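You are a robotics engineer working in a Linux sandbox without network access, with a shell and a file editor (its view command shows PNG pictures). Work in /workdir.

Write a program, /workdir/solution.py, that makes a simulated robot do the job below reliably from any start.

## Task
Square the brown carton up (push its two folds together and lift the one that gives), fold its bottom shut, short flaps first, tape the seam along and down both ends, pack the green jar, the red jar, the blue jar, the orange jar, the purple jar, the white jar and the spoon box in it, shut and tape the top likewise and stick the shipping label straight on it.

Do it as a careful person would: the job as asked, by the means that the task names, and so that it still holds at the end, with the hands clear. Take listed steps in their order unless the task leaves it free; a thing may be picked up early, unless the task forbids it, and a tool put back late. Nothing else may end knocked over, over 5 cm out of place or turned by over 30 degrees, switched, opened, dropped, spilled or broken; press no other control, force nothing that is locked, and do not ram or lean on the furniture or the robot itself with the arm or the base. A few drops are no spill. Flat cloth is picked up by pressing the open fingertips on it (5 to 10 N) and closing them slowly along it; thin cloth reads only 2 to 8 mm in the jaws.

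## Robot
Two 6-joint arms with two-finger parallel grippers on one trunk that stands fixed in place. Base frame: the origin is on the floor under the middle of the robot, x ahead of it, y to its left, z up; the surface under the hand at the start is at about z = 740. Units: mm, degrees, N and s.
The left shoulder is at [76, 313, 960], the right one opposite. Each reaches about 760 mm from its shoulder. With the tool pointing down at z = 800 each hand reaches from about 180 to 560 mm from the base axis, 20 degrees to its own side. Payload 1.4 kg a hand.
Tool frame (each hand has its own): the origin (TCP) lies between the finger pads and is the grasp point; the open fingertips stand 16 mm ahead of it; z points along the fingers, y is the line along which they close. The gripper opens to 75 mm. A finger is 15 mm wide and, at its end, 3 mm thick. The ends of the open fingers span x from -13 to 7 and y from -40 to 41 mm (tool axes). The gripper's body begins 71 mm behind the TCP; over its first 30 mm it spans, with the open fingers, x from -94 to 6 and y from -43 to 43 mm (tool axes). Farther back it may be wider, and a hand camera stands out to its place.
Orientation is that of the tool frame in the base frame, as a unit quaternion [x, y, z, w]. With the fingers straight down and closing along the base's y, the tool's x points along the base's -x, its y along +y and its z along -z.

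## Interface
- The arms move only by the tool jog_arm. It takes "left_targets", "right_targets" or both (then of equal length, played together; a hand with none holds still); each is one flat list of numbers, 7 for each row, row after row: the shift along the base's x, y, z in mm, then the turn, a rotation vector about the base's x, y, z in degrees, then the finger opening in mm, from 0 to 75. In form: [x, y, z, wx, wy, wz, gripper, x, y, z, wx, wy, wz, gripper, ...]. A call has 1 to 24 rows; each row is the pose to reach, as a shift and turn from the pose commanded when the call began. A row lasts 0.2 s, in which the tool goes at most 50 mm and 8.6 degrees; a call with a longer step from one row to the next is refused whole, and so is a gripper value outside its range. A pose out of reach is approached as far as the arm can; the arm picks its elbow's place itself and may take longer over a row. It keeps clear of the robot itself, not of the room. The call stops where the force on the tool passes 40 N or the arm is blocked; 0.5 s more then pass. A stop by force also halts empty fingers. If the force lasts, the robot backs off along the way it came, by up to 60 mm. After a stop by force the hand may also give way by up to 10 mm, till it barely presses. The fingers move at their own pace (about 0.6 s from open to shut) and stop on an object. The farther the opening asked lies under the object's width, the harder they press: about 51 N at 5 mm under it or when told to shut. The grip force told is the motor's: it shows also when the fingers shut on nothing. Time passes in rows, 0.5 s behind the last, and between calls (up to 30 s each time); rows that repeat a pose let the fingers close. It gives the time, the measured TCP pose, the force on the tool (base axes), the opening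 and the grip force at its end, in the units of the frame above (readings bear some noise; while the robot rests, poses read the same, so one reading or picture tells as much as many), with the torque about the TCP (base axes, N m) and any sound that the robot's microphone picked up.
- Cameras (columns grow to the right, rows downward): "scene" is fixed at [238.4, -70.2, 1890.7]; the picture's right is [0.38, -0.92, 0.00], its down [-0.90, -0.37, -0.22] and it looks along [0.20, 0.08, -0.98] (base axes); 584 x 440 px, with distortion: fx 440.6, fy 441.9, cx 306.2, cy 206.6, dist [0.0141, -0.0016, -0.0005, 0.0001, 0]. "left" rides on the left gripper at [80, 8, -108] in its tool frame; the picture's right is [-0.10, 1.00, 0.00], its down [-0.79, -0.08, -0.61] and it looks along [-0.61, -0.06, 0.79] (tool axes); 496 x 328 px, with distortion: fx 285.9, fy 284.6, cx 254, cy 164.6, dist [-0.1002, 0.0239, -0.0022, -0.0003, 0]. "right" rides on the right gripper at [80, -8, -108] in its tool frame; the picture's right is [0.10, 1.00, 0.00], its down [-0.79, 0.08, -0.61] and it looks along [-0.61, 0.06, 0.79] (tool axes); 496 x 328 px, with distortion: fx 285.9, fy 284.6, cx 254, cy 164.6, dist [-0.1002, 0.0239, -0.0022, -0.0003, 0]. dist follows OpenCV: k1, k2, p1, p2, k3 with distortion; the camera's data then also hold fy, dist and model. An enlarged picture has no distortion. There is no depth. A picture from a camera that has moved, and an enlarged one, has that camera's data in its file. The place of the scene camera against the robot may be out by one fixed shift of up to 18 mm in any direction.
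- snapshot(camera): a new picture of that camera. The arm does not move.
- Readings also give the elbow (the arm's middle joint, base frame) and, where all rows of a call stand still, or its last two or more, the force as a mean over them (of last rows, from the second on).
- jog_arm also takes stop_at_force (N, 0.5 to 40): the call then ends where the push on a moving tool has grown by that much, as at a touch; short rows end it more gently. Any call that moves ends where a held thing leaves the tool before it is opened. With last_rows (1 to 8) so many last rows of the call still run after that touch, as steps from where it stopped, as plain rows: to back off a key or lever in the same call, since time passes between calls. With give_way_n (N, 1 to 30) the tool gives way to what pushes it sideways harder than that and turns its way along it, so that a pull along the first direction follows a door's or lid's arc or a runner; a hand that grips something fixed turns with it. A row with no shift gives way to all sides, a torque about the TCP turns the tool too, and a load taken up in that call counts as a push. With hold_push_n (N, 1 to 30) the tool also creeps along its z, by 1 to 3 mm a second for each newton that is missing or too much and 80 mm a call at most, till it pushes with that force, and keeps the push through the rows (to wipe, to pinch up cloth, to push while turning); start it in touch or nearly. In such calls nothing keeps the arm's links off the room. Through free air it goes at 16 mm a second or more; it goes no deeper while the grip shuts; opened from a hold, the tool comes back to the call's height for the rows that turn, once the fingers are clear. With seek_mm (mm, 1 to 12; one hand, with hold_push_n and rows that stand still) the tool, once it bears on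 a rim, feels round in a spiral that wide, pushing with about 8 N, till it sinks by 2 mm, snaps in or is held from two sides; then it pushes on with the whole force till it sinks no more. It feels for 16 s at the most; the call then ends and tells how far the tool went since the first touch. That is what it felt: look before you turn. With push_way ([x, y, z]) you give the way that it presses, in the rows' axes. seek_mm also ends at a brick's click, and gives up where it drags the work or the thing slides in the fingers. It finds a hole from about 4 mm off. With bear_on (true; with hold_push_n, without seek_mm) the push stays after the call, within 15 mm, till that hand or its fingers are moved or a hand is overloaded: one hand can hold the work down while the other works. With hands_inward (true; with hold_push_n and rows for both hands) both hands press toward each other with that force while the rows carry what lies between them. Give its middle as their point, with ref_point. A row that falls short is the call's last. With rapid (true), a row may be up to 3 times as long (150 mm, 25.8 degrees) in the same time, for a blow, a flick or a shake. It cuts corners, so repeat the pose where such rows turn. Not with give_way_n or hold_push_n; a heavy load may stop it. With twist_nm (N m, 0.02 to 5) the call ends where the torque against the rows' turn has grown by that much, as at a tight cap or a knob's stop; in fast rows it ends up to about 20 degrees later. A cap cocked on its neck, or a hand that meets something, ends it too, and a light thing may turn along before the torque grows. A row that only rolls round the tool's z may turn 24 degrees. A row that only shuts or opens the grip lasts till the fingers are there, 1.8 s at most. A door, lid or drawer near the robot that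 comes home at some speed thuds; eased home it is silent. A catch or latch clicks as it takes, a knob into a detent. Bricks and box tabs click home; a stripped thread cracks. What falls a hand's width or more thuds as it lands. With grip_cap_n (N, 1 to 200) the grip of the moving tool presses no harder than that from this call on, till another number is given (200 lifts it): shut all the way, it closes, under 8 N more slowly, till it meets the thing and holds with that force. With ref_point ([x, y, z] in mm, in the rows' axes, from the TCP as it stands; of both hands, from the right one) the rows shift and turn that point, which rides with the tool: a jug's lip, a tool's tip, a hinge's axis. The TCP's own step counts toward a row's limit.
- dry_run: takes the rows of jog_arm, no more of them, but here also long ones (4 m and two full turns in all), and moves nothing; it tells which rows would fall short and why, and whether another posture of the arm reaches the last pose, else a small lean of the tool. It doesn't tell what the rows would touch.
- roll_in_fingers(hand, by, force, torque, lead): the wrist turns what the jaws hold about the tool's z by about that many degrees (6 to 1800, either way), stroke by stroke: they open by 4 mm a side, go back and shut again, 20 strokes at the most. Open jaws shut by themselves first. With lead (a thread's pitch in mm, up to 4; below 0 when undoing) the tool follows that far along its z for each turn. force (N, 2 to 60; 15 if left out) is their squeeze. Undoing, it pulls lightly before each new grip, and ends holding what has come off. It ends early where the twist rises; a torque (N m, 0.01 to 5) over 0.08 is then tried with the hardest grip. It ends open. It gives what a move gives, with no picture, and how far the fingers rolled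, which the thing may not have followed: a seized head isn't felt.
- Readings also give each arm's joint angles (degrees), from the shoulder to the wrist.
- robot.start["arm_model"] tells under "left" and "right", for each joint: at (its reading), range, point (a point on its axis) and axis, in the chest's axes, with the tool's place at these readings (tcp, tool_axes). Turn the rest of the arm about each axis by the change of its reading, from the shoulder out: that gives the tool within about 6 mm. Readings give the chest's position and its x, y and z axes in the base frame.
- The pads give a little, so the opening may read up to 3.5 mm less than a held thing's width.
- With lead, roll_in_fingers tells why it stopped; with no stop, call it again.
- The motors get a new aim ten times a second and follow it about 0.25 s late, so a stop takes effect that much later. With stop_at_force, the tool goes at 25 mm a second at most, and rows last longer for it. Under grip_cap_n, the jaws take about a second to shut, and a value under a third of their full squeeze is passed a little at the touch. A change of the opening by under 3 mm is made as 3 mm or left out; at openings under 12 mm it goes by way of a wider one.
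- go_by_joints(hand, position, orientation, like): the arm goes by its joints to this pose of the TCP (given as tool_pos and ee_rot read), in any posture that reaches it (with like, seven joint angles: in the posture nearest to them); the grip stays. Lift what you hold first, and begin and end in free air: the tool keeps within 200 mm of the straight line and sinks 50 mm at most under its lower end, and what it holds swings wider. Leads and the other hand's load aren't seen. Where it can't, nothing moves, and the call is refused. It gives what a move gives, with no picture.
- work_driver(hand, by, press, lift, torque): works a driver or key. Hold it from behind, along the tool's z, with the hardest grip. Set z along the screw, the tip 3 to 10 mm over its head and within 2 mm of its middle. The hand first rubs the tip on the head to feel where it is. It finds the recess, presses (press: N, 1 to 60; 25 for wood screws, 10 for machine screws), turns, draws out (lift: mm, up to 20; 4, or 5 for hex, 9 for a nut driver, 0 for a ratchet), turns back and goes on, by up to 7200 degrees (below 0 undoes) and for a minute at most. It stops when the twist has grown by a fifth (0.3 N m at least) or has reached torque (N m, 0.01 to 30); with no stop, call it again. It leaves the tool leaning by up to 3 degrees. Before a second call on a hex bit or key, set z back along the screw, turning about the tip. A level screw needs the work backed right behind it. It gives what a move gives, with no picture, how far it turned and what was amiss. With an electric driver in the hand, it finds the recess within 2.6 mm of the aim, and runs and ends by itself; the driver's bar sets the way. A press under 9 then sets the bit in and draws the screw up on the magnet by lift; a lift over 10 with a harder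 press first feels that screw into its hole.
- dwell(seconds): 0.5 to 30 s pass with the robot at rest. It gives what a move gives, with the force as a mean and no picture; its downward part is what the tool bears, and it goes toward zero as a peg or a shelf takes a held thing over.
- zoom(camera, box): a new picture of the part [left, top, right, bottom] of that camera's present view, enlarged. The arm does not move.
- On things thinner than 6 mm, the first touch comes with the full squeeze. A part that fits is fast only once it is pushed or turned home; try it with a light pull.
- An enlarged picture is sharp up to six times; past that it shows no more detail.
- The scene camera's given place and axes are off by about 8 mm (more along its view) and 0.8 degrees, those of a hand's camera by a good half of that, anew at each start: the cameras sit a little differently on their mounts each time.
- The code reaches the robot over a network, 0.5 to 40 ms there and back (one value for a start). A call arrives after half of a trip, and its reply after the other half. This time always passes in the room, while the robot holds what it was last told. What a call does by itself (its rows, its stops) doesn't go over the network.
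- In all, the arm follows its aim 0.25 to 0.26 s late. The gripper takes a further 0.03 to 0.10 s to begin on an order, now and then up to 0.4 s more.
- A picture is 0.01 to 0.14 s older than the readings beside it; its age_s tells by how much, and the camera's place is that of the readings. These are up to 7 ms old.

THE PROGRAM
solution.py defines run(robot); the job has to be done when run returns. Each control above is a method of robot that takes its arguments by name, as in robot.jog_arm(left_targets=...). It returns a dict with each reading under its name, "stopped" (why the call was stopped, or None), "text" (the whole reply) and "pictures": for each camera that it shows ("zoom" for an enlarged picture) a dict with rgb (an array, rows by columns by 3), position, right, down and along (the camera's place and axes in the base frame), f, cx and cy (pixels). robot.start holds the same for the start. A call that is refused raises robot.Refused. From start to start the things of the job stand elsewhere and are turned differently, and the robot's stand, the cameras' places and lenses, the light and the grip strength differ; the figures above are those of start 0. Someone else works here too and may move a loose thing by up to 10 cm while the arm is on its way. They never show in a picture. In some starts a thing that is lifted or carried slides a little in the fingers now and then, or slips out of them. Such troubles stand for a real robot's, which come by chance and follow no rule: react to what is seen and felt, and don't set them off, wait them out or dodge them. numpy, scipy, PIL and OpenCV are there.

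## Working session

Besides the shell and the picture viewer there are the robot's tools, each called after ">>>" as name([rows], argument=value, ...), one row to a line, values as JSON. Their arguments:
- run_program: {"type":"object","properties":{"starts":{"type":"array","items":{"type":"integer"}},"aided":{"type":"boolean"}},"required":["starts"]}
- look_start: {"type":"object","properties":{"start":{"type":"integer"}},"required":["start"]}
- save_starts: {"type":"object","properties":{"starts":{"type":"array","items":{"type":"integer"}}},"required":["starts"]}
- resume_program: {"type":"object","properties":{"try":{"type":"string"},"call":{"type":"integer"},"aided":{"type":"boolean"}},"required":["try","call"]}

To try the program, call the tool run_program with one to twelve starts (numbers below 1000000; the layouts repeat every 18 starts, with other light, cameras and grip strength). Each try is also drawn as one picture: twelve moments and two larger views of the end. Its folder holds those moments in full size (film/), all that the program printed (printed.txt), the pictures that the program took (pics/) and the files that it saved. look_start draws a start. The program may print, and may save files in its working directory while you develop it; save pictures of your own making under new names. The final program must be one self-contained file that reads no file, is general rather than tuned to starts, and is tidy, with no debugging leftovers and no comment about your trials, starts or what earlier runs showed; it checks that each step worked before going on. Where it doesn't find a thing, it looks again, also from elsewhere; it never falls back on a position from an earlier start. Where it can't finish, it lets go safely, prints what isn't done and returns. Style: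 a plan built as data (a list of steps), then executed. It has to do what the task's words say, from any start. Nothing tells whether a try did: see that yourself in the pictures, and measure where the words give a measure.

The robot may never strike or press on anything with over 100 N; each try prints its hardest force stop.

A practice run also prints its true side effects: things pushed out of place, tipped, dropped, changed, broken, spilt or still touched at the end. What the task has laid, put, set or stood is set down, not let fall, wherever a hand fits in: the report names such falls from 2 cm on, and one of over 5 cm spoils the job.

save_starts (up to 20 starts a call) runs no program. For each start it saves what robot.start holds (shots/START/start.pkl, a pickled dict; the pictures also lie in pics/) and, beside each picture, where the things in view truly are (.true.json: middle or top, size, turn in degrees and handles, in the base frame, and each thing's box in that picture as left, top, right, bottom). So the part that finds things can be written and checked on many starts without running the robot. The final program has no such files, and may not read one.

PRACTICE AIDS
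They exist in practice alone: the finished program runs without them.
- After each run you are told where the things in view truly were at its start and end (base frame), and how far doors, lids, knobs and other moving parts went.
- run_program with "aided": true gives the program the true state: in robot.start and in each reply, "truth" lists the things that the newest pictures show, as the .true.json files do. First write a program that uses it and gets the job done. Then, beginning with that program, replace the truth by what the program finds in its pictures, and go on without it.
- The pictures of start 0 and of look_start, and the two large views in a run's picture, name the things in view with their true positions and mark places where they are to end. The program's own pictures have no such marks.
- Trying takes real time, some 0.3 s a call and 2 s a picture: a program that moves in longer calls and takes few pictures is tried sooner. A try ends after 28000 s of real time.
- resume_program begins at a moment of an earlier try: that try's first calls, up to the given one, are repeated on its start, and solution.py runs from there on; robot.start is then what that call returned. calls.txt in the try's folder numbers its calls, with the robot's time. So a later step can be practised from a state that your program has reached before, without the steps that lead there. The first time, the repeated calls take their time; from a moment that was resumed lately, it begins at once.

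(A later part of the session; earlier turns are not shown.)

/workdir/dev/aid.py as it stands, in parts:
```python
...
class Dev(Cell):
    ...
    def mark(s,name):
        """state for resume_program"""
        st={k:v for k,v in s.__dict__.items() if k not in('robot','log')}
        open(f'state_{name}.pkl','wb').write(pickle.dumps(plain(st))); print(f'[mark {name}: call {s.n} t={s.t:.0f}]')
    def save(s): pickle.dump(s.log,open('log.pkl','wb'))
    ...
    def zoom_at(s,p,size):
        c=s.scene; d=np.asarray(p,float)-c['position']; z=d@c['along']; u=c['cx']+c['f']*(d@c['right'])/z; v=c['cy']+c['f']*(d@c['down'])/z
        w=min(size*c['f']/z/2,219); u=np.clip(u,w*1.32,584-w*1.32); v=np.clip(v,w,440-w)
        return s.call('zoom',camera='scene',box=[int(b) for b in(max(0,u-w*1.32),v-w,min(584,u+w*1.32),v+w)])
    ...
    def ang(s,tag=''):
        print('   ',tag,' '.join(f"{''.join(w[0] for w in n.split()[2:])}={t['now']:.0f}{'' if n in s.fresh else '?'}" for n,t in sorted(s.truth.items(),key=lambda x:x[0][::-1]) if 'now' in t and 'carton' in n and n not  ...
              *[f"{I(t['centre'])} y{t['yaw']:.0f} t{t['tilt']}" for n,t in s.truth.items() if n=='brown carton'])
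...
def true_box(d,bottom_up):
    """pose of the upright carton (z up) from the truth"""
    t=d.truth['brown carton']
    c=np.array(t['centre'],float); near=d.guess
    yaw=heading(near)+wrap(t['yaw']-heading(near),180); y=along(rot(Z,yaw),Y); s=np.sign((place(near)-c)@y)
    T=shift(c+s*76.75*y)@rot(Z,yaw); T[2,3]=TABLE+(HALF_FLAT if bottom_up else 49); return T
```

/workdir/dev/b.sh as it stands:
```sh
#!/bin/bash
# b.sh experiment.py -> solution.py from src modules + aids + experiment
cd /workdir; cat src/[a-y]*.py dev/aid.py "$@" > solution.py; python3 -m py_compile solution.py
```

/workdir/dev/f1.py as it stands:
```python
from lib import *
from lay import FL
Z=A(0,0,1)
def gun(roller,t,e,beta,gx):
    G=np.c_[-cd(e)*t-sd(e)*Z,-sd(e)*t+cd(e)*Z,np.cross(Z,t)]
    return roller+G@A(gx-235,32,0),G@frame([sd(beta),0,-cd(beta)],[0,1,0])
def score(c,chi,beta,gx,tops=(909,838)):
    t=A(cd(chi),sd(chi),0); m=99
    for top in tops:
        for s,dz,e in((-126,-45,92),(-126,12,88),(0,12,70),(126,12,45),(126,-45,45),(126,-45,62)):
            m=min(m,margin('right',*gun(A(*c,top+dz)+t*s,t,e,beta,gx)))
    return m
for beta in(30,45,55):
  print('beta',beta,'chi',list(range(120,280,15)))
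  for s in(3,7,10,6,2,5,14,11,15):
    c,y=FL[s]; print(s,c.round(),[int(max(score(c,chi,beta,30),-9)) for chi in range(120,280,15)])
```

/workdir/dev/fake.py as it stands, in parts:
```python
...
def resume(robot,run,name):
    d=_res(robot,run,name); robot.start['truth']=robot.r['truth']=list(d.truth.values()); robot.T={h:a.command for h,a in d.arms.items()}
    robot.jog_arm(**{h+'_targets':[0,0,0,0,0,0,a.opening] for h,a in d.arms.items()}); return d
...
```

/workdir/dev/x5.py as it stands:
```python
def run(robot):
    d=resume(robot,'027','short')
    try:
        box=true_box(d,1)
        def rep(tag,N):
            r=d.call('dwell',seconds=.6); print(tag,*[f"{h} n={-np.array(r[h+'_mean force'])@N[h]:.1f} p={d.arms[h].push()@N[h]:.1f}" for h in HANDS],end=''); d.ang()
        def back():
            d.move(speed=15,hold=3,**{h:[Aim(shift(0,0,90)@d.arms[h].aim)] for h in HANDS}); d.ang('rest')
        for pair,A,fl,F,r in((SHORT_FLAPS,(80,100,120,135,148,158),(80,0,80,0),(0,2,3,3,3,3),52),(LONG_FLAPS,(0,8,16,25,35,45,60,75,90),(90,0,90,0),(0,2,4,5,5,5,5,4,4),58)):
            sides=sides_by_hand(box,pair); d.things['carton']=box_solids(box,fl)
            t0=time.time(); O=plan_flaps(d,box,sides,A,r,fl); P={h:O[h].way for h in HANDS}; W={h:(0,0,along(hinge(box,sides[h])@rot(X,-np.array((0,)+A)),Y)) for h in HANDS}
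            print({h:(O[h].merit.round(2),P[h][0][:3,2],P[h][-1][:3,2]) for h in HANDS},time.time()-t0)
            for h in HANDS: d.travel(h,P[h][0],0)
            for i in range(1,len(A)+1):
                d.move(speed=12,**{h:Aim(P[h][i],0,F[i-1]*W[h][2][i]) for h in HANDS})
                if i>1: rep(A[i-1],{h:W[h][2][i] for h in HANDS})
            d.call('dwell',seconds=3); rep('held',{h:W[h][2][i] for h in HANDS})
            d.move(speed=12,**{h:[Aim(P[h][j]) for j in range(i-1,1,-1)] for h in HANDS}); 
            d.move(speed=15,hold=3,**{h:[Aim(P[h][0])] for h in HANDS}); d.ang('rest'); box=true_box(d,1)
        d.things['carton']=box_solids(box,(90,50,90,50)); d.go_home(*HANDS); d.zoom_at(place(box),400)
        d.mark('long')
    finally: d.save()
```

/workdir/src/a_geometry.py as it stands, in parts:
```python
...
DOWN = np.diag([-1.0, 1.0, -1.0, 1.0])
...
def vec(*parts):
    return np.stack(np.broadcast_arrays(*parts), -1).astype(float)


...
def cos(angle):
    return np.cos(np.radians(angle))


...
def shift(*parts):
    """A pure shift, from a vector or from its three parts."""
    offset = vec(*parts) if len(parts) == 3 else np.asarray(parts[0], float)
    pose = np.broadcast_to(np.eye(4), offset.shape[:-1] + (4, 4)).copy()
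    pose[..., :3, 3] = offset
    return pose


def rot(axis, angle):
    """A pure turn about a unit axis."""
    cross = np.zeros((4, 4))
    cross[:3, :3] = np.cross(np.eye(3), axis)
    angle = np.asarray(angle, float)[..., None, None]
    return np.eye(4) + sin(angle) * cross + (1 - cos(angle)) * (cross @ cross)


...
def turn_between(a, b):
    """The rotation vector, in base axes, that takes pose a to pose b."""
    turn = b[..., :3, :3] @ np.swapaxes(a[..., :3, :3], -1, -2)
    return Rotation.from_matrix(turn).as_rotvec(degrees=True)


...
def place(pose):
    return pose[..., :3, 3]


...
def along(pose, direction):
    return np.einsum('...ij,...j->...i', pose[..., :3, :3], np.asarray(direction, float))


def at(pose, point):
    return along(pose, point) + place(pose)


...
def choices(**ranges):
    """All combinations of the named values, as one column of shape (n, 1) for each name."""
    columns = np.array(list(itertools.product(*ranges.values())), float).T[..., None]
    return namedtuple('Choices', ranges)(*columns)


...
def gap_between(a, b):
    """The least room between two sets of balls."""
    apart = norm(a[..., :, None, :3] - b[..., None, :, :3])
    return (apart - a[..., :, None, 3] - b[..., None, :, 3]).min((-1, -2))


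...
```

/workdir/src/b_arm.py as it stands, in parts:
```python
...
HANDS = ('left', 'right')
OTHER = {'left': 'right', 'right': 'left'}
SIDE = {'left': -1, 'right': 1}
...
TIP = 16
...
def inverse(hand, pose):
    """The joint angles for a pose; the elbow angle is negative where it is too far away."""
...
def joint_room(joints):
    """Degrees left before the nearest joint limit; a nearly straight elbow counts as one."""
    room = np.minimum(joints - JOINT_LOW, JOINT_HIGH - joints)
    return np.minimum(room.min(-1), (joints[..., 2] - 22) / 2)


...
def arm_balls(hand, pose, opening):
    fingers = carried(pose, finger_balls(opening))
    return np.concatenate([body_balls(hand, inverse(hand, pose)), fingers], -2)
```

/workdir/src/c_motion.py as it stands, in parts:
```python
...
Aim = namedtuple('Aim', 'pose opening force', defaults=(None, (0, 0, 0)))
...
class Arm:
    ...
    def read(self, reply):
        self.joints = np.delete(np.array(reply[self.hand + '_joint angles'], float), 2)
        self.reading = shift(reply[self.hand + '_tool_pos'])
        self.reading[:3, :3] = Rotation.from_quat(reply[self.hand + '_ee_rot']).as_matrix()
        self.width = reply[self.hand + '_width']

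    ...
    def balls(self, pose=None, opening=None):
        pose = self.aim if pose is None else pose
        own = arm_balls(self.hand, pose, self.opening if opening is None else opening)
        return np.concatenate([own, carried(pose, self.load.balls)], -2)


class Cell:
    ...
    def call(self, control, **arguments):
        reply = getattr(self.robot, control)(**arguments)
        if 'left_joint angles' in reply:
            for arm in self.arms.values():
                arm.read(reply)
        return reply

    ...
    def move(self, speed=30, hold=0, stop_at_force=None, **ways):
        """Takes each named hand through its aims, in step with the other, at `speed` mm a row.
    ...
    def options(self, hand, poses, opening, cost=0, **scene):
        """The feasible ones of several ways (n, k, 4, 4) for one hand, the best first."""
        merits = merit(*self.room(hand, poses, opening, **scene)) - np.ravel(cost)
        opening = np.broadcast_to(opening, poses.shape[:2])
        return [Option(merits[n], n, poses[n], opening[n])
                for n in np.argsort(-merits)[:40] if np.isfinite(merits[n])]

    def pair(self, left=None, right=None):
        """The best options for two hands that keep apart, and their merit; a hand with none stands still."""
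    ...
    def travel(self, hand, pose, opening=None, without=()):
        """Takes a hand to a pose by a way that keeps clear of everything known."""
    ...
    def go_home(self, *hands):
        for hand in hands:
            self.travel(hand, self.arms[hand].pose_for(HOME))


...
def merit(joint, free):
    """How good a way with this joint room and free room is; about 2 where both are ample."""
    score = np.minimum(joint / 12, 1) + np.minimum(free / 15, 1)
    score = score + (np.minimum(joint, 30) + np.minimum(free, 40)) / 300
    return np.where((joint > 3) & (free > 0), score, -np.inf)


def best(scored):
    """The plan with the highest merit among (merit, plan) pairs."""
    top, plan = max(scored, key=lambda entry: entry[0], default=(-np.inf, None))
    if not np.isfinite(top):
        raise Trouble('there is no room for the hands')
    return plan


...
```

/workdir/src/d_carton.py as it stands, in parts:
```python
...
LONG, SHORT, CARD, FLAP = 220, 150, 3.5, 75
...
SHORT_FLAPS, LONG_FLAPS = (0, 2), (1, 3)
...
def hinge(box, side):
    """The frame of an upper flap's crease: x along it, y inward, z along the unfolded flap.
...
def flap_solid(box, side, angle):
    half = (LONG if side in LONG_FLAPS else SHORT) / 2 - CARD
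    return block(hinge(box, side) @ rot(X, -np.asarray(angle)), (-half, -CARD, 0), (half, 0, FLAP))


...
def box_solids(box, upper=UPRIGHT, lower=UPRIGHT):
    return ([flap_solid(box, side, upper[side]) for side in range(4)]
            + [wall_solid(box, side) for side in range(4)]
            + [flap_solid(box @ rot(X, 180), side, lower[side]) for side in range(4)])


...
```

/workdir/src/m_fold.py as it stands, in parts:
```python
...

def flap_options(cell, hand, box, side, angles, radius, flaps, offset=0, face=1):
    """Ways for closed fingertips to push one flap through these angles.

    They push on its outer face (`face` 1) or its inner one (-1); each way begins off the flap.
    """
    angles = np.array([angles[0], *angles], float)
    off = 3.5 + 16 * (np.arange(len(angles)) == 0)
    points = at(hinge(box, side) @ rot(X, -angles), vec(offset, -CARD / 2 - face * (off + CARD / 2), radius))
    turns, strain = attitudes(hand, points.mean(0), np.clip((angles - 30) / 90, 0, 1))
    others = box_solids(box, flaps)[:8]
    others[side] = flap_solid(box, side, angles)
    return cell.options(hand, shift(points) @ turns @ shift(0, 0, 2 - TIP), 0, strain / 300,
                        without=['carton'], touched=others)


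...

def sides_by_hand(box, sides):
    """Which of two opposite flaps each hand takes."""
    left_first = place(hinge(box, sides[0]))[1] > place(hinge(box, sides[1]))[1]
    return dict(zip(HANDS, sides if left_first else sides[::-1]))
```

View /workdir/runs/027_start6/film.png

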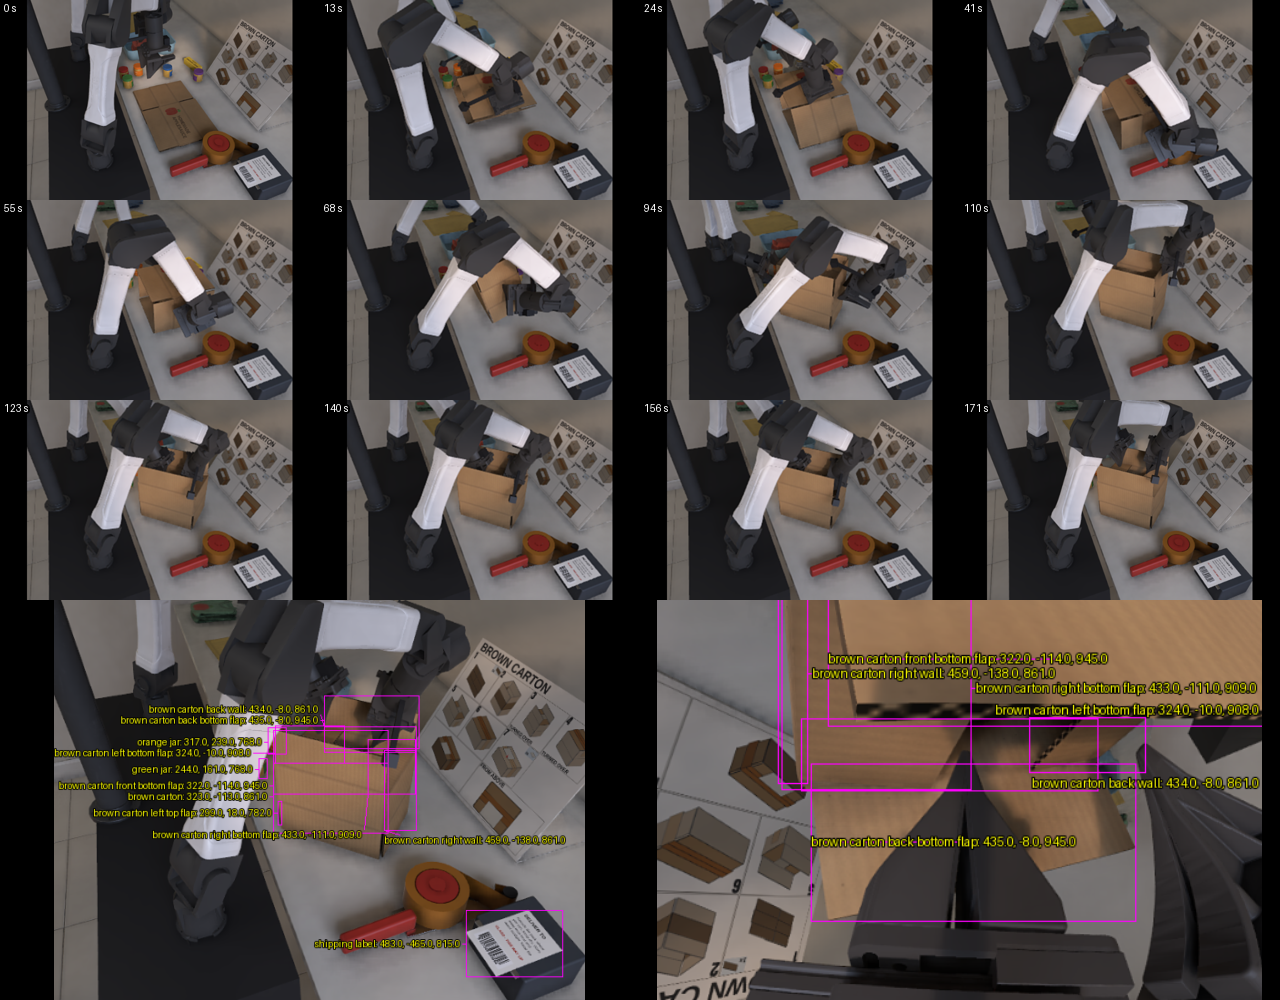

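```bash
cd /workdir; cat dev/f3.py; cat dev/lay.py; cat dev/mont.py; cat dev/last.sh
```

```text
exec(open('f1.py').read().split('def score')[0])
def gun2(roller,t,e,beta,gx,rev):
    G=np.c_[-cd(e)*t-sd(e)*Z,-sd(e)*t+cd(e)*Z,np.cross(Z,t)]
    return roller+G@A(gx-235,32,0),G@frame([sd(beta),0,-cd(beta)],[0,-1 if rev else 1,0])
def score(c,chi,beta,gx,rev,tops=(909,838)):
    t=A(cd(chi),sd(chi),0); m=99
    for top in tops:
        for s,dz,e in((-126,-45,90),(-126,12,80),(0,12,65),(126,12,45),(126,-45,45),(126,-45,62)):
            m=min(m,margin('right',*gun2(A(*c,top+dz)+t*s,t,e,beta,gx,rev)))
            if m<-30: return m
    return m
for rev in(0,1):
  print('rev',rev)
  for s in(3,7,10,6,2,5,14,11,15):
    c,y=FL[s]; R=sorted([(int(score(c+[0,dy],chi,beta,45,rev)),chi,beta,dy) for chi in range(0,360,15) for beta in(-15,0,15,30,45,55) for dy in(0,-70)])[::-1]
    print(s,c.round(),R[:3],[r for r in R if r[3]==0][:2])
print('probe')
for chi in(180,195,210):
    t=A(cd(chi),sd(chi),0); print(chi,[int(margin('right',*gun2(A(373,-150,765)+t*s,t,e,40,30,0))) for s,e in((-70,60),(70,60),(70,90),(70,120),(70,145),(70,160))])
import json,glob,numpy as np
def truth(s):
    T={}
    for f in glob.glob(f'/workdir/shots/{s}/pics/*.true.json'):
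        d=json.load(open(f))
        for t in (d if isinstance(d,list) else d.get('things',d)): T[t['name']]=t
    return T
def flat(s):
    T=truth(s); c=T.get('brown carton')
    if not c: return None
    a=np.radians(c['yaw']+90); R=np.array([[np.cos(a),-np.sin(a)],[np.sin(a),np.cos(a)]]); return np.array(c['centre'][:2])+R@[0,-75],c['yaw']+90
FL={s:flat(s) for s in range(18) if flat(s)}
import sys,glob
from PIL import Image, ImageDraw, ImageEnhance
import numpy as np
def mont(files,out,cols=3,scale=1.0,gain=True):
    ims=[Image.open(f).convert('RGB') for f in files]
    w=int(max(i.width for i in ims)*scale);h=int(max(i.height for i in ims)*scale)
    rows=(len(ims)+cols-1)//cols
    W=Image.new('RGB',(w*min(cols,len(ims)),h*rows))
    for k,(f,i) in enumerate(zip(files,ims)):
        if gain:
            a=np.asarray(i).astype(float); g=min(2.0,235/max(60,np.percentile(a,99))); i=Image.fromarray(np.clip(a*max(g,1),0,255).astype('uint8'))
        i=i.resize((int(i.width*scale),int(i.height*scale)),Image.LANCZOS)
        ImageDraw.Draw(i).text((3,3),f.split('/')[-1][:-4],fill=(255,255,0))
        W.paste(i,(w*(k%cols),h*(k//cols)))
    W.save(out)
if __name__=='__main__':
    cols=int(sys.argv[1]);scale=float(sys.argv[2])
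    mont(sys.argv[3:],'/workdir/pics/m.png',cols,scale)
#!/bin/bash
# last.sh cols scale sedrange [run]
cd /workdir; R=${4:-$(ls -d runs/* | tail -1)}; python3 dev/mont.py $1 $2 $(ls $R/pics/*.png | grep -v '/000_' | sed -n "$3")
```

```bash
cd /workdir; sed -i 's/for pair,A,fl,F,r in((SHORT_FLAPS,(80,100,120,135,148,158),(80,0,80,0),(0,2,3,3,3,3),52),(LONG_FLAPS,(0,8,16,25,35,45,60,75,90),(90,0,90,0),(0,2,4,5,5,5,5,4,4),58)):/for pair,A,fl,F,r in((LONG_FLAPS,(0,8,16,25,35,45,60,75,90),(90,0,90,0),(0,2,4,5,5,5,5,4,4),58),):/' dev/x5.py; dev/b.sh dev/x5.py; time python3 dev/fake.py 6
```

```text
{'left': (np.float64(2.03), array([ 0.2, -0.5, -0.8]), array([ 0.2, -0.5, -0.8])), 'right': (np.float64(2.01), array([ 0.4,  0.3, -0.9]), array([ 0.4,  0.3, -0.9]))} 4.217764139175415
8 left n=0.0 p=0.0 right n=0.0 p=-0.0     lw=88 rw=88 lbf=83 rbf=81 [323 -113 861] y-44 t90
16 left n=0.0 p=0.0 right n=0.0 p=-0.0     lw=88 rw=88 lbf=83 rbf=81 [323 -113 861] y-44 t90
25 left n=0.0 p=-0.0 right n=0.0 p=-0.0     lw=88 rw=88 lbf=83 rbf=81 [323 -113 861] y-44 t90
35 left n=0.0 p=0.0 right n=0.0 p=-0.0     lw=88 rw=88 lbf=83 rbf=81 [323 -113 861] y-44 t90
45 left n=0.0 p=0.0 right n=0.0 p=-0.0     lw=88 rw=88 lbf=83 rbf=81 [323 -113 861] y-44 t90
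60 left n=0.0 p=-0.0 right n=0.0 p=-0.0     lw=88 rw=88 lbf=83 rbf=81 [323 -113 861] y-44 t90
75 left n=0.0 p=0.0 right n=0.0 p=-0.0     lw=88 rw=88 lbf=83 rbf=81 [323 -113 861] y-44 t90
90 left n=0.0 p=0.0 right n=0.0 p=-0.0     lw=88 rw=88 lbf=83 rbf=81 [323 -113 861] y-44 t90
held left n=0.0 p=0.0 right n=0.0 p=-0.0     lw=88 rw=88 lbf=83 rbf=81 [323 -113 861] y-44 t90
    rest lw=88 rw=88 lbf=83 rbf=81 [323 -113 861] y-44 t90
[mark long: call 107 t=26]
real	0m7.299s
user	0m6.917s
sys	0m0.572s
```

>>> resume_program(try="027_start6", call=81, aided=true)

```text
start 6: the program ran to its end; ended at 216 s after 26 calls; force stops 0; side effects: none; picture: runs/028_start6/film.png
truly, at the start (base frame, mm): brown carton middle [373.0, 5.0, 742.0], turned -90.0 degrees; green jar middle [244.0, 161.0, 768.0], turned 162.0 degrees; brown carton inside top [333.0, 5.0, 818.0], turned -90.0 degrees; red jar middle [242.0, 236.0, 768.0], turned 97.0 degrees; blue jar middle [449.0, 180.0, 768.0], turned 134.0 degrees; orange jar middle [317.0, 239.0, 768.0], turned -89.0 degrees; purple jar middle [575.0, 93.0, 768.0], turned -171.0 degrees; white jar middle [446.0, 279.0, 768.0], turned -28.0 degrees; spoon box middle [600.0, 204.0, 756.0], turned 100.0 degrees; shipping label middle [483.0, -465.0, 815.0], turned -90.0 degrees; brown carton front bottom flap middle [289.0, 5.0, 742.0], turned to 0.0 degrees (shut 90.0, open 0.0); brown carton left bottom flap middle [293.0, 40.0, 748.0], turned to 0.0 degrees (shut 90.0, open 0.0); brown carton back bottom flap middle [289.0, -145.0, 751.0], turned to 0.0 degrees (shut 90.0, open 0.0); brown carton left wall middle [373.0, 40.0, 748.0], turned to 2.0 degrees (shut 90.0, open 0.0); brown carton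 back wall middle [373.0, -145.0, 751.0], turned to 178.0 degrees (shut 90.0, open 0.0); brown carton right bottom flap middle [293.0, -180.0, 744.0], turned to -0.0 degrees (shut 90.0, open 0.0)
truly, at the end (base frame, mm): brown carton middle [252.0, -142.0, 861.0], turned -58.0 degrees; green jar middle [244.0, 161.0, 768.0], turned 162.0 degrees; red jar middle [242.0, 236.0, 768.0], turned 97.0 degrees; blue jar middle [449.0, 180.0, 768.0], turned 134.0 degrees; orange jar middle [317.0, 239.0, 768.0], turned -89.0 degrees; purple jar middle [575.0, 93.0, 768.0], turned -171.0 degrees; white jar middle [446.0, 279.0, 768.0], turned -28.0 degrees; spoon box middle [600.0, 204.0, 756.0], turned 100.0 degrees; shipping label middle [483.0, -465.0, 815.0], turned -90.0 degrees; brown carton right bottom flap middle [356.0, -163.0, 905.0], turned to 86.7 degrees (shut 90.0, open 0.0); brown carton right wall middle [377.0, -195.0, 861.0], turned to 90.8 degrees (shut 90.0, open 0.0); brown carton front bottom flap middle [272.0, -130.0, 938.0], turned to 37.1 degrees (shut 90.0, open 0.0); red tape gun middle [406.0, -331.0, 769.0], turned 2.0 degrees; brown carton back bottom flap middle [376.0, -61.0, 945.0], turned to 8.8 degrees (shut 90.0, open 0.0); brown carton right top flap middle [376.0, -195.0, 782.0], turned to -0.0 degrees (shut 90.0, open 0.0); red baby shorts middle [434.0, 470.0, 768.0], its own corners (two of the hem, then the upper outer ends) [[416.0, 415.0, 745.0], [380.0, 486.0, 745.0], [438.0, 509.0, 745.0], [470.0, 514.0, 746.0]], the middle of its top edge [425.0, 547.0, 773.0], 33% lying open
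truly, parts that move: brown carton front bottom flap turns from 90 (shut) to 0 (open) degrees: 0 at the start, -2.9 to 72.4 on the way, 37.1 at the end; brown carton left bottom flap turns from 90 (shut) to 0 (open) degrees: 0 at the start, 0 to 136.8 on the way, 84.4 at the end; brown carton back bottom flap turns from 90 (shut) to 0 (open) degrees: 0 at the start, -0.3 to 22.9 on the way, 8.8 at the end; brown carton left wall turns from 90 (shut) to 0 (open) degrees: 2 at the start, 2 to 91.7 on the way, 90.8 at the end; brown carton back wall turns from 90 (shut) to 0 (open) degrees: 178 at the start, 88.3 to 178 on the way, 89.2 at the end; brown carton right bottom flap turns from 90 (shut) to 0 (open) degrees: -0 at the start, -0 to 134 on the way, 86.7 at the end; brown carton right wall turns from 90 (shut) to 0 (open) degrees: 90.7 at the start, 87.2 to 91.7 on the way, 90.8 at the end; brown carton left top flap turns from 90 (shut) to 0 (open) degrees: -0 at the start, -0 to -0 on the way, -0 at the end
{'left': (np.float64(2.03), array([ 0.2, -0.5, -0.8]), array([ 0.2, -0.5, -0.8])), 'right': (np.float64(2.01), array([ 0.4,  0.3, -0.9]), array([ 0.4,  0.3, -0.9]))} 3.8780903816223145
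8 left n=2.2 p=1.4 right n=3.4 p=-3.3     lw=88 rw=88 bbf=6 lbf=83 rbf=81 fbf=7 [321 -114 861] y-45 t90
16 left n=4.5 p=4.6 right n=5.9 p=-1.6     lw=89 rw=89 bbf=12 lbf=83 rbf=81 fbf=14 [322 -114 861] y-46 t90
25 left n=8.8 p=5.5 right n=9.7 p=0.2     lw=90 rw=90 bbf=18 lbf=83 rbf=82 fbf=21 [321 -114 861] y-47 t90
35 left n=10.5 p=8.3 right n=18.3 p=5.6     lw=90 rw=90 bbf=20 lbf=83 rbf=82 fbf=24 [325 -111 861] y-47 t90
45 left n=11.2 p=6.7 right n=18.3 p=-0.2     lw=90 rw=90 bbf=23 lbf=87 rbf=86 fbf=44 [316 -115 861] y-48 t90
60 left n=7.0 p=2.5 right n=6.6 p=-3.2     lw=90 rw=90 bbf=21 lbf=88 rbf=88 fbf=68 [300 -120 861] y-54 t90
75 left n=1.1 p=-1.4 right n=0.5 p=-7.4     lw=91 rw=91 bbf=9 lbf=85 rbf=87 fbf=39 [263 -131 861] y-58 t90
90 left n=0.9 p=-0.5 right n=0.8 p=-7.2     lw=91 rw=91? bbf=9 lbf=85 rbf=87 fbf=39 [259 -134 861] y-58 t90
held left n=0.3 p=-0.9 right n=1.6 p=-7.2     lw=91 rw=91? bbf=9 lbf=85 rbf=87 fbf=39 [259 -134 861] y-58 t90
    rest lw=91 rw=91 bbf=9 lbf=84 rbf=87 fbf=37 [253 -142 861] y-58 t90
[mark long: call 107 t=216]
```

```bash
cd /workdir; python3 - <<'E'
s=open('src/m_fold.py').read()
i=s.index('def flap_options'); j=s.index('def sides_by_hand')
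s=s[:i]+'''def flap_options(cell, hand, box, side, angles, flaps, offset=0, face=1, opening=0, radius=48):
    """Ways for a fingertip to push one flap through these angles; each way begins off the flap.

    It pushes on the outer face (`face` 1) or the inner one (-1). Open fingers straddle the wall.
    """
    angles = np.array([angles[0], *angles], float)
    crease = hinge(box, side)
    off = 2 + 16 * (np.arange(len(angles)) == 0)
    points = at(rot(X, -angles), vec(offset, -CARD / 2 - face * (off + CARD / 2), radius))
    c = choices(spin=range(0, 360, 180 if opening else 30), lean=range(-30, 46, 15), tilt=range(-45, 46, 15))
    turns = rot(X, face * c.lean) @ rot(Y, c.tilt) @ rot(Z, c.spin) @ DOWN
    tip = vec(1, np.sign(cos(c.spin)) * (opening / 2 + 1.5) * bool(opening), TIP - 1)
    others = box_solids(box, flaps)[:8]
    others[side] = flap_solid(box, side, angles)
    return cell.options(hand, crease @ shift(points) @ turns @ shift(-tip), opening,
                        np.hypot(c.lean, c.tilt) / 300, without=['carton'], touched=others)


def plan_flaps(cell, box, sides, angles, flaps, **how):
    """Ways for both hands to push two opposite flaps at once, in line with each other."""
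    plans = []
    for offset in (0, -35, 35):
        score, ways = cell.pair(*(flap_options(cell, hand, box, sides[hand], angles, flaps,
                                               offset if sides[hand] < 2 else -offset, **how) for hand in HANDS))
        plans.append((score - abs(offset) / 150, ways))
    return best(plans)


'''+s[j:]
open('src/m_fold.py','w').write(s)
E
cat > dev/x5.py <<'E'
def run(robot):
    d=resume(robot,'027','yaw')
    try:
        box=true_box(d,1)
        def rep(tag,N):
            r=d.call('dwell',seconds=.6); print(tag,*[f"{h} n={-np.array(r[h+'_mean force'])@N[h]:.1f}" for h in HANDS],end=''); d.ang()
        for pair,A,fl,F,how in((SHORT_FLAPS,(0,15,30,50,70,90,110,130,145,160),(0,0,0,0),(0,3,4,4,4,4,4,4,4,4),dict(opening=62,radius=46)),(LONG_FLAPS,(0,8,16,25,35,45,60,75,90),(90,0,90,0),(0,2,4,5,5,5,5,4,4),dict(radius=58))):
            sides=sides_by_hand(box,pair); d.things['carton']=box_solids(box,fl)
            t0=time.time(); O=plan_flaps(d,box,sides,A,fl,**how); P={h:O[h].way for h in HANDS}; W={h:along(hinge(box,sides[h])@rot(X,-np.array((0,)+A)),Y) for h in HANDS}
            print({h:(O[h].merit.round(2),P[h][0][:3,2],P[h][0][:3,0]) for h in HANDS},time.time()-t0)
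            for h in HANDS: d.travel(h,P[h][0],O[h].opening[0])
            for i in range(1,len(A)+1):
                d.move(speed=12,**{h:Aim(P[h][i],None,F[i-1]*W[h][i]) for h in HANDS})
                if i>2: rep(A[i-1],{h:W[h][i] for h in HANDS})
            d.call('dwell',seconds=2); rep('held',{h:W[h][i] for h in HANDS}); d.zoom_at(place(box),400)
            back=range(i-1,5,-1) if pair==SHORT_FLAPS else range(i-1,4,-1)
            d.move(speed=12,**{h:[Aim(P[h][j]) for j in back] for h in HANDS}); 
            d.move(speed=15,hold=3,**{h:[Aim(shift(0,0,60)@d.arms[h].aim)] for h in HANDS}); d.ang('rest'); box=true_box(d,1)
        d.things['carton']=box_solids(box,(90,50,90,50)); d.go_home(*HANDS); d.zoom_at(place(box),400); d.ang()
        d.mark('long')
    finally: d.save()
E
dev/b.sh dev/x5.py; time python3 dev/fake.py 6 | cut -c1-200 | grep -v n=0.0
```

```text
{'left': (np.float64(1.28), array([ 0.2, -0.2, -1. ]), array([-0.7, -0.7, -0. ])), 'right': (np.float64(1.32), array([ 0. ,  0.4, -0.9]), array([-0.7, -0.6, -0.2]))} 0.3257756233215332
    rest lw=90 rw=90 [322 -113 861] y-45 t90
{'left': (np.float64(2.1), array([ 0. , -0.4, -0.9]), array([-0.7, -0.7,  0.3])), 'right': (np.float64(2.06), array([ 0.4,  0.4, -0.9]), array([-0.7,  0.7,  0. ]))} 1.8801031112670898
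    rest lw=90 rw=90 [322 -113 861] y-45 t90
     lw=90 rw=90 [322 -113 861] y-45 t90
[mark long: call 90 t=47]
real	0m13.730s
user	0m13.046s
sys	0m0.705s
```

>>> resume_program(try="027_start6", call=38, aided=true)

```text
start 6: the program ran to its end; ended at 179 s after 52 calls; force stops 0; side effects: none; picture: runs/029_start6/film.png
truly, at the start (base frame, mm): brown carton middle [373.0, 5.0, 742.0], turned -90.0 degrees; green jar middle [244.0, 161.0, 768.0], turned 162.0 degrees; brown carton inside top [333.0, 5.0, 818.0], turned -90.0 degrees; red jar middle [242.0, 236.0, 768.0], turned 97.0 degrees; blue jar middle [449.0, 180.0, 768.0], turned 134.0 degrees; orange jar middle [317.0, 239.0, 768.0], turned -89.0 degrees; purple jar middle [575.0, 93.0, 768.0], turned -171.0 degrees; white jar middle [446.0, 279.0, 768.0], turned -28.0 degrees; spoon box middle [600.0, 204.0, 756.0], turned 100.0 degrees; shipping label middle [483.0, -465.0, 815.0], turned -90.0 degrees; brown carton front bottom flap middle [289.0, 5.0, 742.0], turned to 0.0 degrees (shut 90.0, open 0.0); brown carton left bottom flap middle [293.0, 40.0, 748.0], turned to 0.0 degrees (shut 90.0, open 0.0); brown carton back bottom flap middle [289.0, -145.0, 751.0], turned to 0.0 degrees (shut 90.0, open 0.0); brown carton left wall middle [373.0, 40.0, 748.0], turned to 2.0 degrees (shut 90.0, open 0.0); brown carton back wall middle [373.0, -145.0, 751.0], turned to 178.0 degrees (shut 90.0, open 0.0); brown carton right bottom flap middle [293.0, -180.0, 744.0], turned to -0.0 degrees (shut 90.0, open 0.0)
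truly, at the end (base frame, mm): brown carton middle [318.0, -118.0, 861.0], turned -46.0 degrees; green jar middle [244.0, 161.0, 768.0], turned 162.0 degrees; red jar middle [242.0, 236.0, 768.0], turned 97.0 degrees; blue jar middle [449.0, 180.0, 768.0], turned 134.0 degrees; orange jar middle [317.0, 239.0, 768.0], turned -89.0 degrees; purple jar middle [575.0, 93.0, 768.0], turned -171.0 degrees; white jar middle [446.0, 279.0, 768.0], turned -28.0 degrees; spoon box middle [600.0, 204.0, 756.0], turned 100.0 degrees; shipping label middle [483.0, -465.0, 815.0], turned -90.0 degrees; brown carton front bottom flap middle [339.0, -97.0, 931.0], turned to 51.5 degrees (shut 90.0, open 0.0); brown carton right bottom flap middle [425.0, -117.0, 905.0], turned to 87.5 degrees (shut 90.0, open 0.0); red tape gun middle [406.0, -331.0, 769.0], turned 2.0 degrees; brown carton right wall middle [451.0, -145.0, 861.0], turned to 89.3 degrees (shut 90.0, open 0.0); red baby shorts middle [434.0, 470.0, 768.0], its own corners (two of the hem, then the upper outer ends) [[416.0, 415.0, 745.0], [380.0, 486.0, 745.0], [438.0, 509.0, 745.0], [470.0, 514.0, 746.0]], the middle of its top edge [425.0, 547.0, 773.0], 33% lying open; laundry basket middle [438.0, 475.0, 772.0], turned -90.0 degrees; brown carton back bottom flap middle [408.0, -32.0, 931.0], turned to 50.9 degrees (shut 90.0, open 0.0)
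truly, parts that move: brown carton front bottom flap turns from 90 (shut) to 0 (open) degrees: 0 at the start, -1.5 to 90.3 on the way, 51.5 at the end; brown carton left bottom flap turns from 90 (shut) to 0 (open) degrees: 0 at the start, 0 to 152.2 on the way, 89.9 at the end; brown carton back bottom flap turns from 90 (shut) to 0 (open) degrees: 0 at the start, -1.5 to 89.6 on the way, 50.9 at the end; brown carton left wall turns from 90 (shut) to 0 (open) degrees: 2 at the start, 2 to 90.7 on the way, 89.3 at the end; brown carton back wall turns from 90 (shut) to 0 (open) degrees: 178 at the start, 89.3 to 178 on the way, 90.7 at the end; brown carton right bottom flap turns from 90 (shut) to 0 (open) degrees: -0 at the start, -0 to 143.2 on the way, 87.5 at the end; brown carton right wall turns from 90 (shut) to 0 (open) degrees: 90.7 at the start, 86.7 to 90.7 on the way, 89.3 at the end; brown carton left top flap turns from 90 (shut) to 0 (open) degrees: -0 at the start, -0 to -0 on the way, -0 at the end
{'left': (np.float64(1.28), array([ 0.2, -0.2, -1. ]), array([-0.7, -0.7, -0. ])), 'right': (np.float64(1.32), array([ 0. ,  0.4, -0.9]), array([-0.7, -0.6, -0.2]))} 0.44591641426086426
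30 left n=7.0 right n=6.6     lw=87 rw=87 lbf=34 rbf=37 [323 -114 861] y-43 t90
50 left n=5.8 right n=5.8     lw=87 rw=87 lbf=54 rbf=55 [323 -114 861] y-43 t90
70 left n=5.8 right n=4.2     lw=87 rw=87 lbf=74 rbf=74 [323 -114 861] y-43 t90
90 left n=3.2 right n=3.5     lw=88 rw=88 lbf=94 rbf=90 [323 -114 861] y-44 t90
110 left n=3.0 right n=3.1     lw=88 rw=88 lbf=111 rbf=106 [323 -114 861] y-44 t90
130 left n=3.4 right n=2.6     lw=88 rw=88 lbf=126 rbf=122 [323 -114 861] y-44 t90
145 left n=3.6 right n=3.5     lw=88 rw=88 lbf=140 rbf=131 [323 -114 861] y-44 t90
160 left n=3.9 right n=3.7     lw=88 rw=88 lbf=152 rbf=143 [323 -114 861] y-44 t90
held left n=3.3 right n=3.6     lw=88 rw=88 lbf=152 rbf=143 [323 -114 861] y-44 t90
    rest lw=87 rw=87 lbf=90 rbf=85 [321 -115 861] y-43 t90
{'left': (np.float64(2.11), array([ 0. , -0.4, -0.9]), array([-0.7, -0.7,  0.3])), 'right': (np.float64(2.06), array([ 0.3,  0.4, -0.9]), array([-0.7,  0.7,  0. ]))} 1.6569275856018066
16 left n=4.9 right n=5.2     lw=88 rw=88 bbf=12 lbf=90 rbf=85 fbf=14 [319 -117 861] y-45 t90
25 left n=7.9 right n=7.5     lw=89 rw=89 bbf=18 lbf=90 rbf=85 fbf=23 [319 -117 861] y-45 t90
35 left n=7.7 right n=7.3     lw=89 rw=89 bbf=26 lbf=90 rbf=85 fbf=34 [317 -119 861] y-45 t90
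45 left n=7.6 right n=7.0     lw=89 rw=89 bbf=36 lbf=90 rbf=86 fbf=46 [317 -119 861] y-46 t90
60 left n=7.0 right n=6.4     lw=90 rw=90 bbf=54 lbf=90 rbf=88 fbf=61 [317 -120 861] y-46 t90
75 left n=5.8 right n=6.4     lw=90 rw=90 bbf=71 lbf=90 rbf=89 fbf=78 [317 -120 861] y-46 t90
90 left n=6.5 right n=10.9     lw=89 rw=89 bbf=89 lbf=90 rbf=90 fbf=90 [319 -117 861] y-46 t90
held left n=6.2 right n=10.8     lw=89 rw=89 bbf=90 lbf=90 rbf=90 fbf=90 [319 -117 861] y-46 t90
    rest lw=89 rw=89 bbf=51 lbf=90 rbf=88 fbf=52 [318 -118 861] y-46 t90
     lw=89? rw=89 bbf=51 lbf=90? rbf=88 fbf=52 [318 -118 861] y-46 t90
[mark long: call 90 t=179]
```

```bash
cd /workdir; ls pics | head -50; grep -l -i gun dev/e*.py dev/t*.py; cat dev/f1.py | head -30
```

```text
m.png
m0.png
m1.png
m2.png
dev/e1.py
dev/e3.py
from lib import *
from lay import FL
Z=A(0,0,1)
def gun(roller,t,e,beta,gx):
    G=np.c_[-cd(e)*t-sd(e)*Z,-sd(e)*t+cd(e)*Z,np.cross(Z,t)]
    return roller+G@A(gx-235,32,0),G@frame([sd(beta),0,-cd(beta)],[0,1,0])
def score(c,chi,beta,gx,tops=(909,838)):
    t=A(cd(chi),sd(chi),0); m=99
    for top in tops:
        for s,dz,e in((-126,-45,92),(-126,12,88),(0,12,70),(126,12,45),(126,-45,45),(126,-45,62)):
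            m=min(m,margin('right',*gun(A(*c,top+dz)+t*s,t,e,beta,gx)))
    return m
for beta in(30,45,55):
  print('beta',beta,'chi',list(range(120,280,15)))
  for s in(3,7,10,6,2,5,14,11,15):
    c,y=FL[s]; print(s,c.round(),[int(max(score(c,chi,beta,30),-9)) for chi in range(120,280,15)])
```

```bash
cd /workdir; cat dev/e3.py | head -40; ls runs | head -12; ls runs/003*/pics runs/004*/pics 2>/dev/null | grep png | tr '\n' ' '
```

```text
def run(robot):
    d=TDev(robot,CAL6)
    try:
        d.mv(left=([300,300,1000],DOWN,75),right=([420,-375,900],DOWN,75),joint=True)
        for p,R in[([500,-385,860],DOWN),([540,-385,840],DOWN)]:
            d.mv(right=(p,R,75)); d.snap('right'); d.zoom('right',[130,0,370,160])
        d.tr('gun')
        d.zoom_at([540,-380,770],120)
        g=d.truth['red tape gun']; Rg=Rz(g['yaw']); H=A(g['handles'][0])+Rg@A(30,0,0)
        d.mv(right=(H+[0,0,90],Rg@DOWN,60)); d.snap('right')
        d.mv(right=(H+[0,0,-6],Rg@DOWN,60),v=20,hold=1); d.st('at handle',['right']); d.snap('right'); d.zoom_at(H,250)
        d.mv(right=(None,None,0),hold=4); d.st('grip',['right'])
        d.mv(right=(H+[0,0,80],None,0),v=12,hold=2); d.st('lift',['right']); d.zoom_at(H+[100,0,80],300); d.snap('right'); d.tr('gun')
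        d.mv(right=(H+[0,60,230],None,0),v=25)
        d.mv(right=([430,-200,1030],Rz(15)@Ry(-90)@DOWN,0),joint=True,w=5,hold=2); d.st('upright',['right']); d.zoom_at([430,-200,1100],350); d.snap('right'); d.tr('gun')
    finally: d.save()
002_start4
003_start4
004_start4
005_start5
005_start6
006_start6
007_start6
008_start6
009_start6
010_start6
011_start6
012_start6
000_left.png 000_right.png 000_scene.png 000_left.png 000_right.png 000_scene.png 003_zoom.png 006_zoom.png 008_zoom.png 011_zoom.png 013_zoom.png 016_right.png 018_right.png 020_right.png 022_right.png 025_right.png 
```

```bash
cd /workdir; grep -l "at handle" runs/*/printed.txt; R=$(dirname $(grep -l "at handle" runs/*/printed.txt | tail -1)); ls $R/pics/*.png; python3 dev/mont.py 3 0.9 $(ls $R/pics/*.png | grep -v 000_ | sed -n '1,9p')
```

```text
runs/006_start6/printed.txt
runs/006_start6/pics/000_left.png
runs/006_start6/pics/000_right.png
runs/006_start6/pics/000_scene.png
runs/006_start6/pics/003_right.png
runs/006_start6/pics/004_zoom.png
runs/006_start6/pics/006_right.png
runs/006_start6/pics/007_zoom.png
runs/006_start6/pics/008_zoom.png
runs/006_start6/pics/011_right.png
runs/006_start6/pics/013_right.png
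runs/006_start6/pics/014_zoom.png
runs/006_start6/pics/018_zoom.png
runs/006_start6/pics/019_right.png
runs/006_start6/pics/023_zoom.png
runs/006_start6/pics/024_right.png
```

View /workdir/pics/m.png

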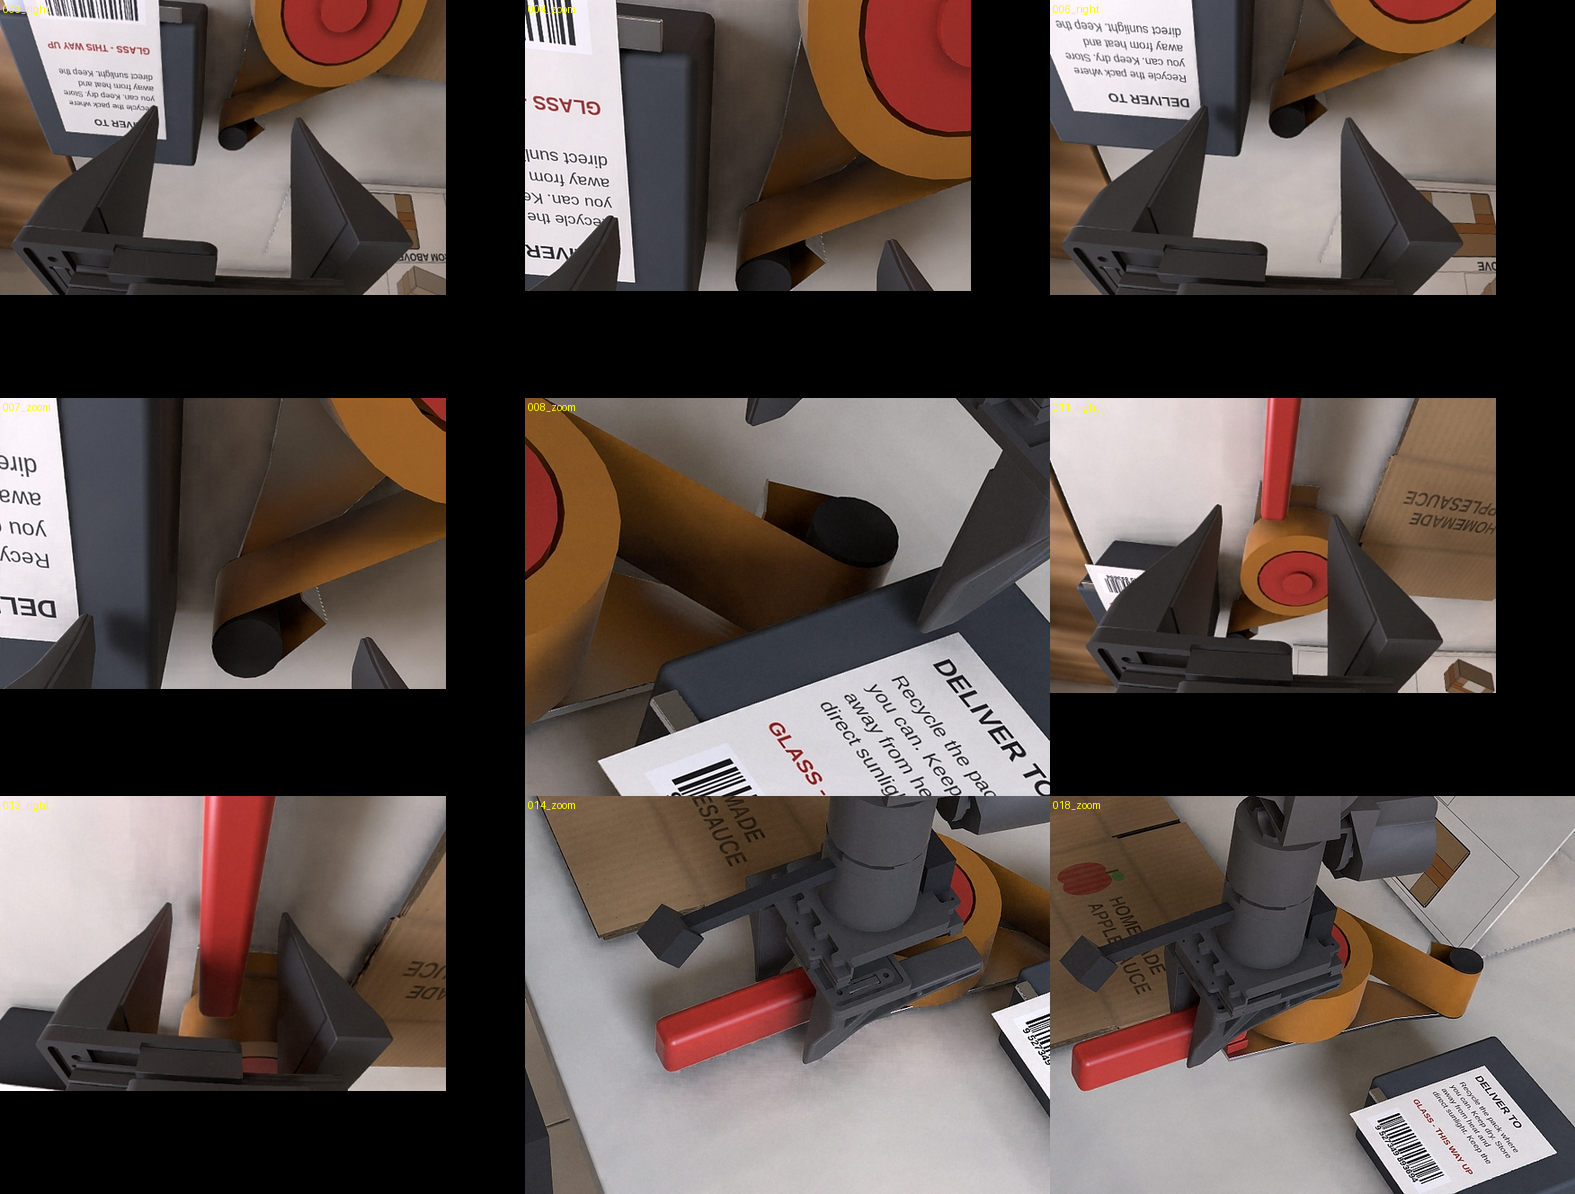

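```bash
cd /workdir; cat > dev/x6.py <<'E'
def run(robot):
    d=Dev(robot,None); import re
    out=[]; rng=np.random.default_rng(1); n=0
    for it in range(4000):
        h='right' if it%3 else 'left'; a=d.arms[h]
        end=vec(rng.uniform(-40,260),rng.uniform(-160,160),rng.uniform(780,1350))
        R=rot(Z,rng.uniform(-30,130)*SIDE[h])@rot(Y,-rng.uniform(0,110))@rot(X,rng.uniform(-60,60))@rot(Z,rng.uniform(-110,110))@DOWN
        P=shift(end+np.linspace(200,0,21)[:,None]*X)@R
        q=inverse(h,P)
        if joint_room(q).min()<3: continue
        B=arm_balls(h,P,75)
        if gap_between(B,d.arms[OTHER[h]].balls()).min()<30: continue
        if (np.hypot(B[-1,:,0],B[-1,:,1])-B[-1,:,3]).min()>110: continue
        rows=[float(x) for p in P for x in(*place(p-a.command),*turn_between(a.command,p),75)]
        r=robot.dry_run(**{h+'_targets':rows}); out.append((h,P,r['text'])); n+=1
        if n<=4: print(h,end,r['text'][:700])
        if n>=90: break
    pickle.dump(out,open('probe.pkl','wb')); print(n,it)
E
dev/b.sh dev/x6.py
```

```text
(no output)
```

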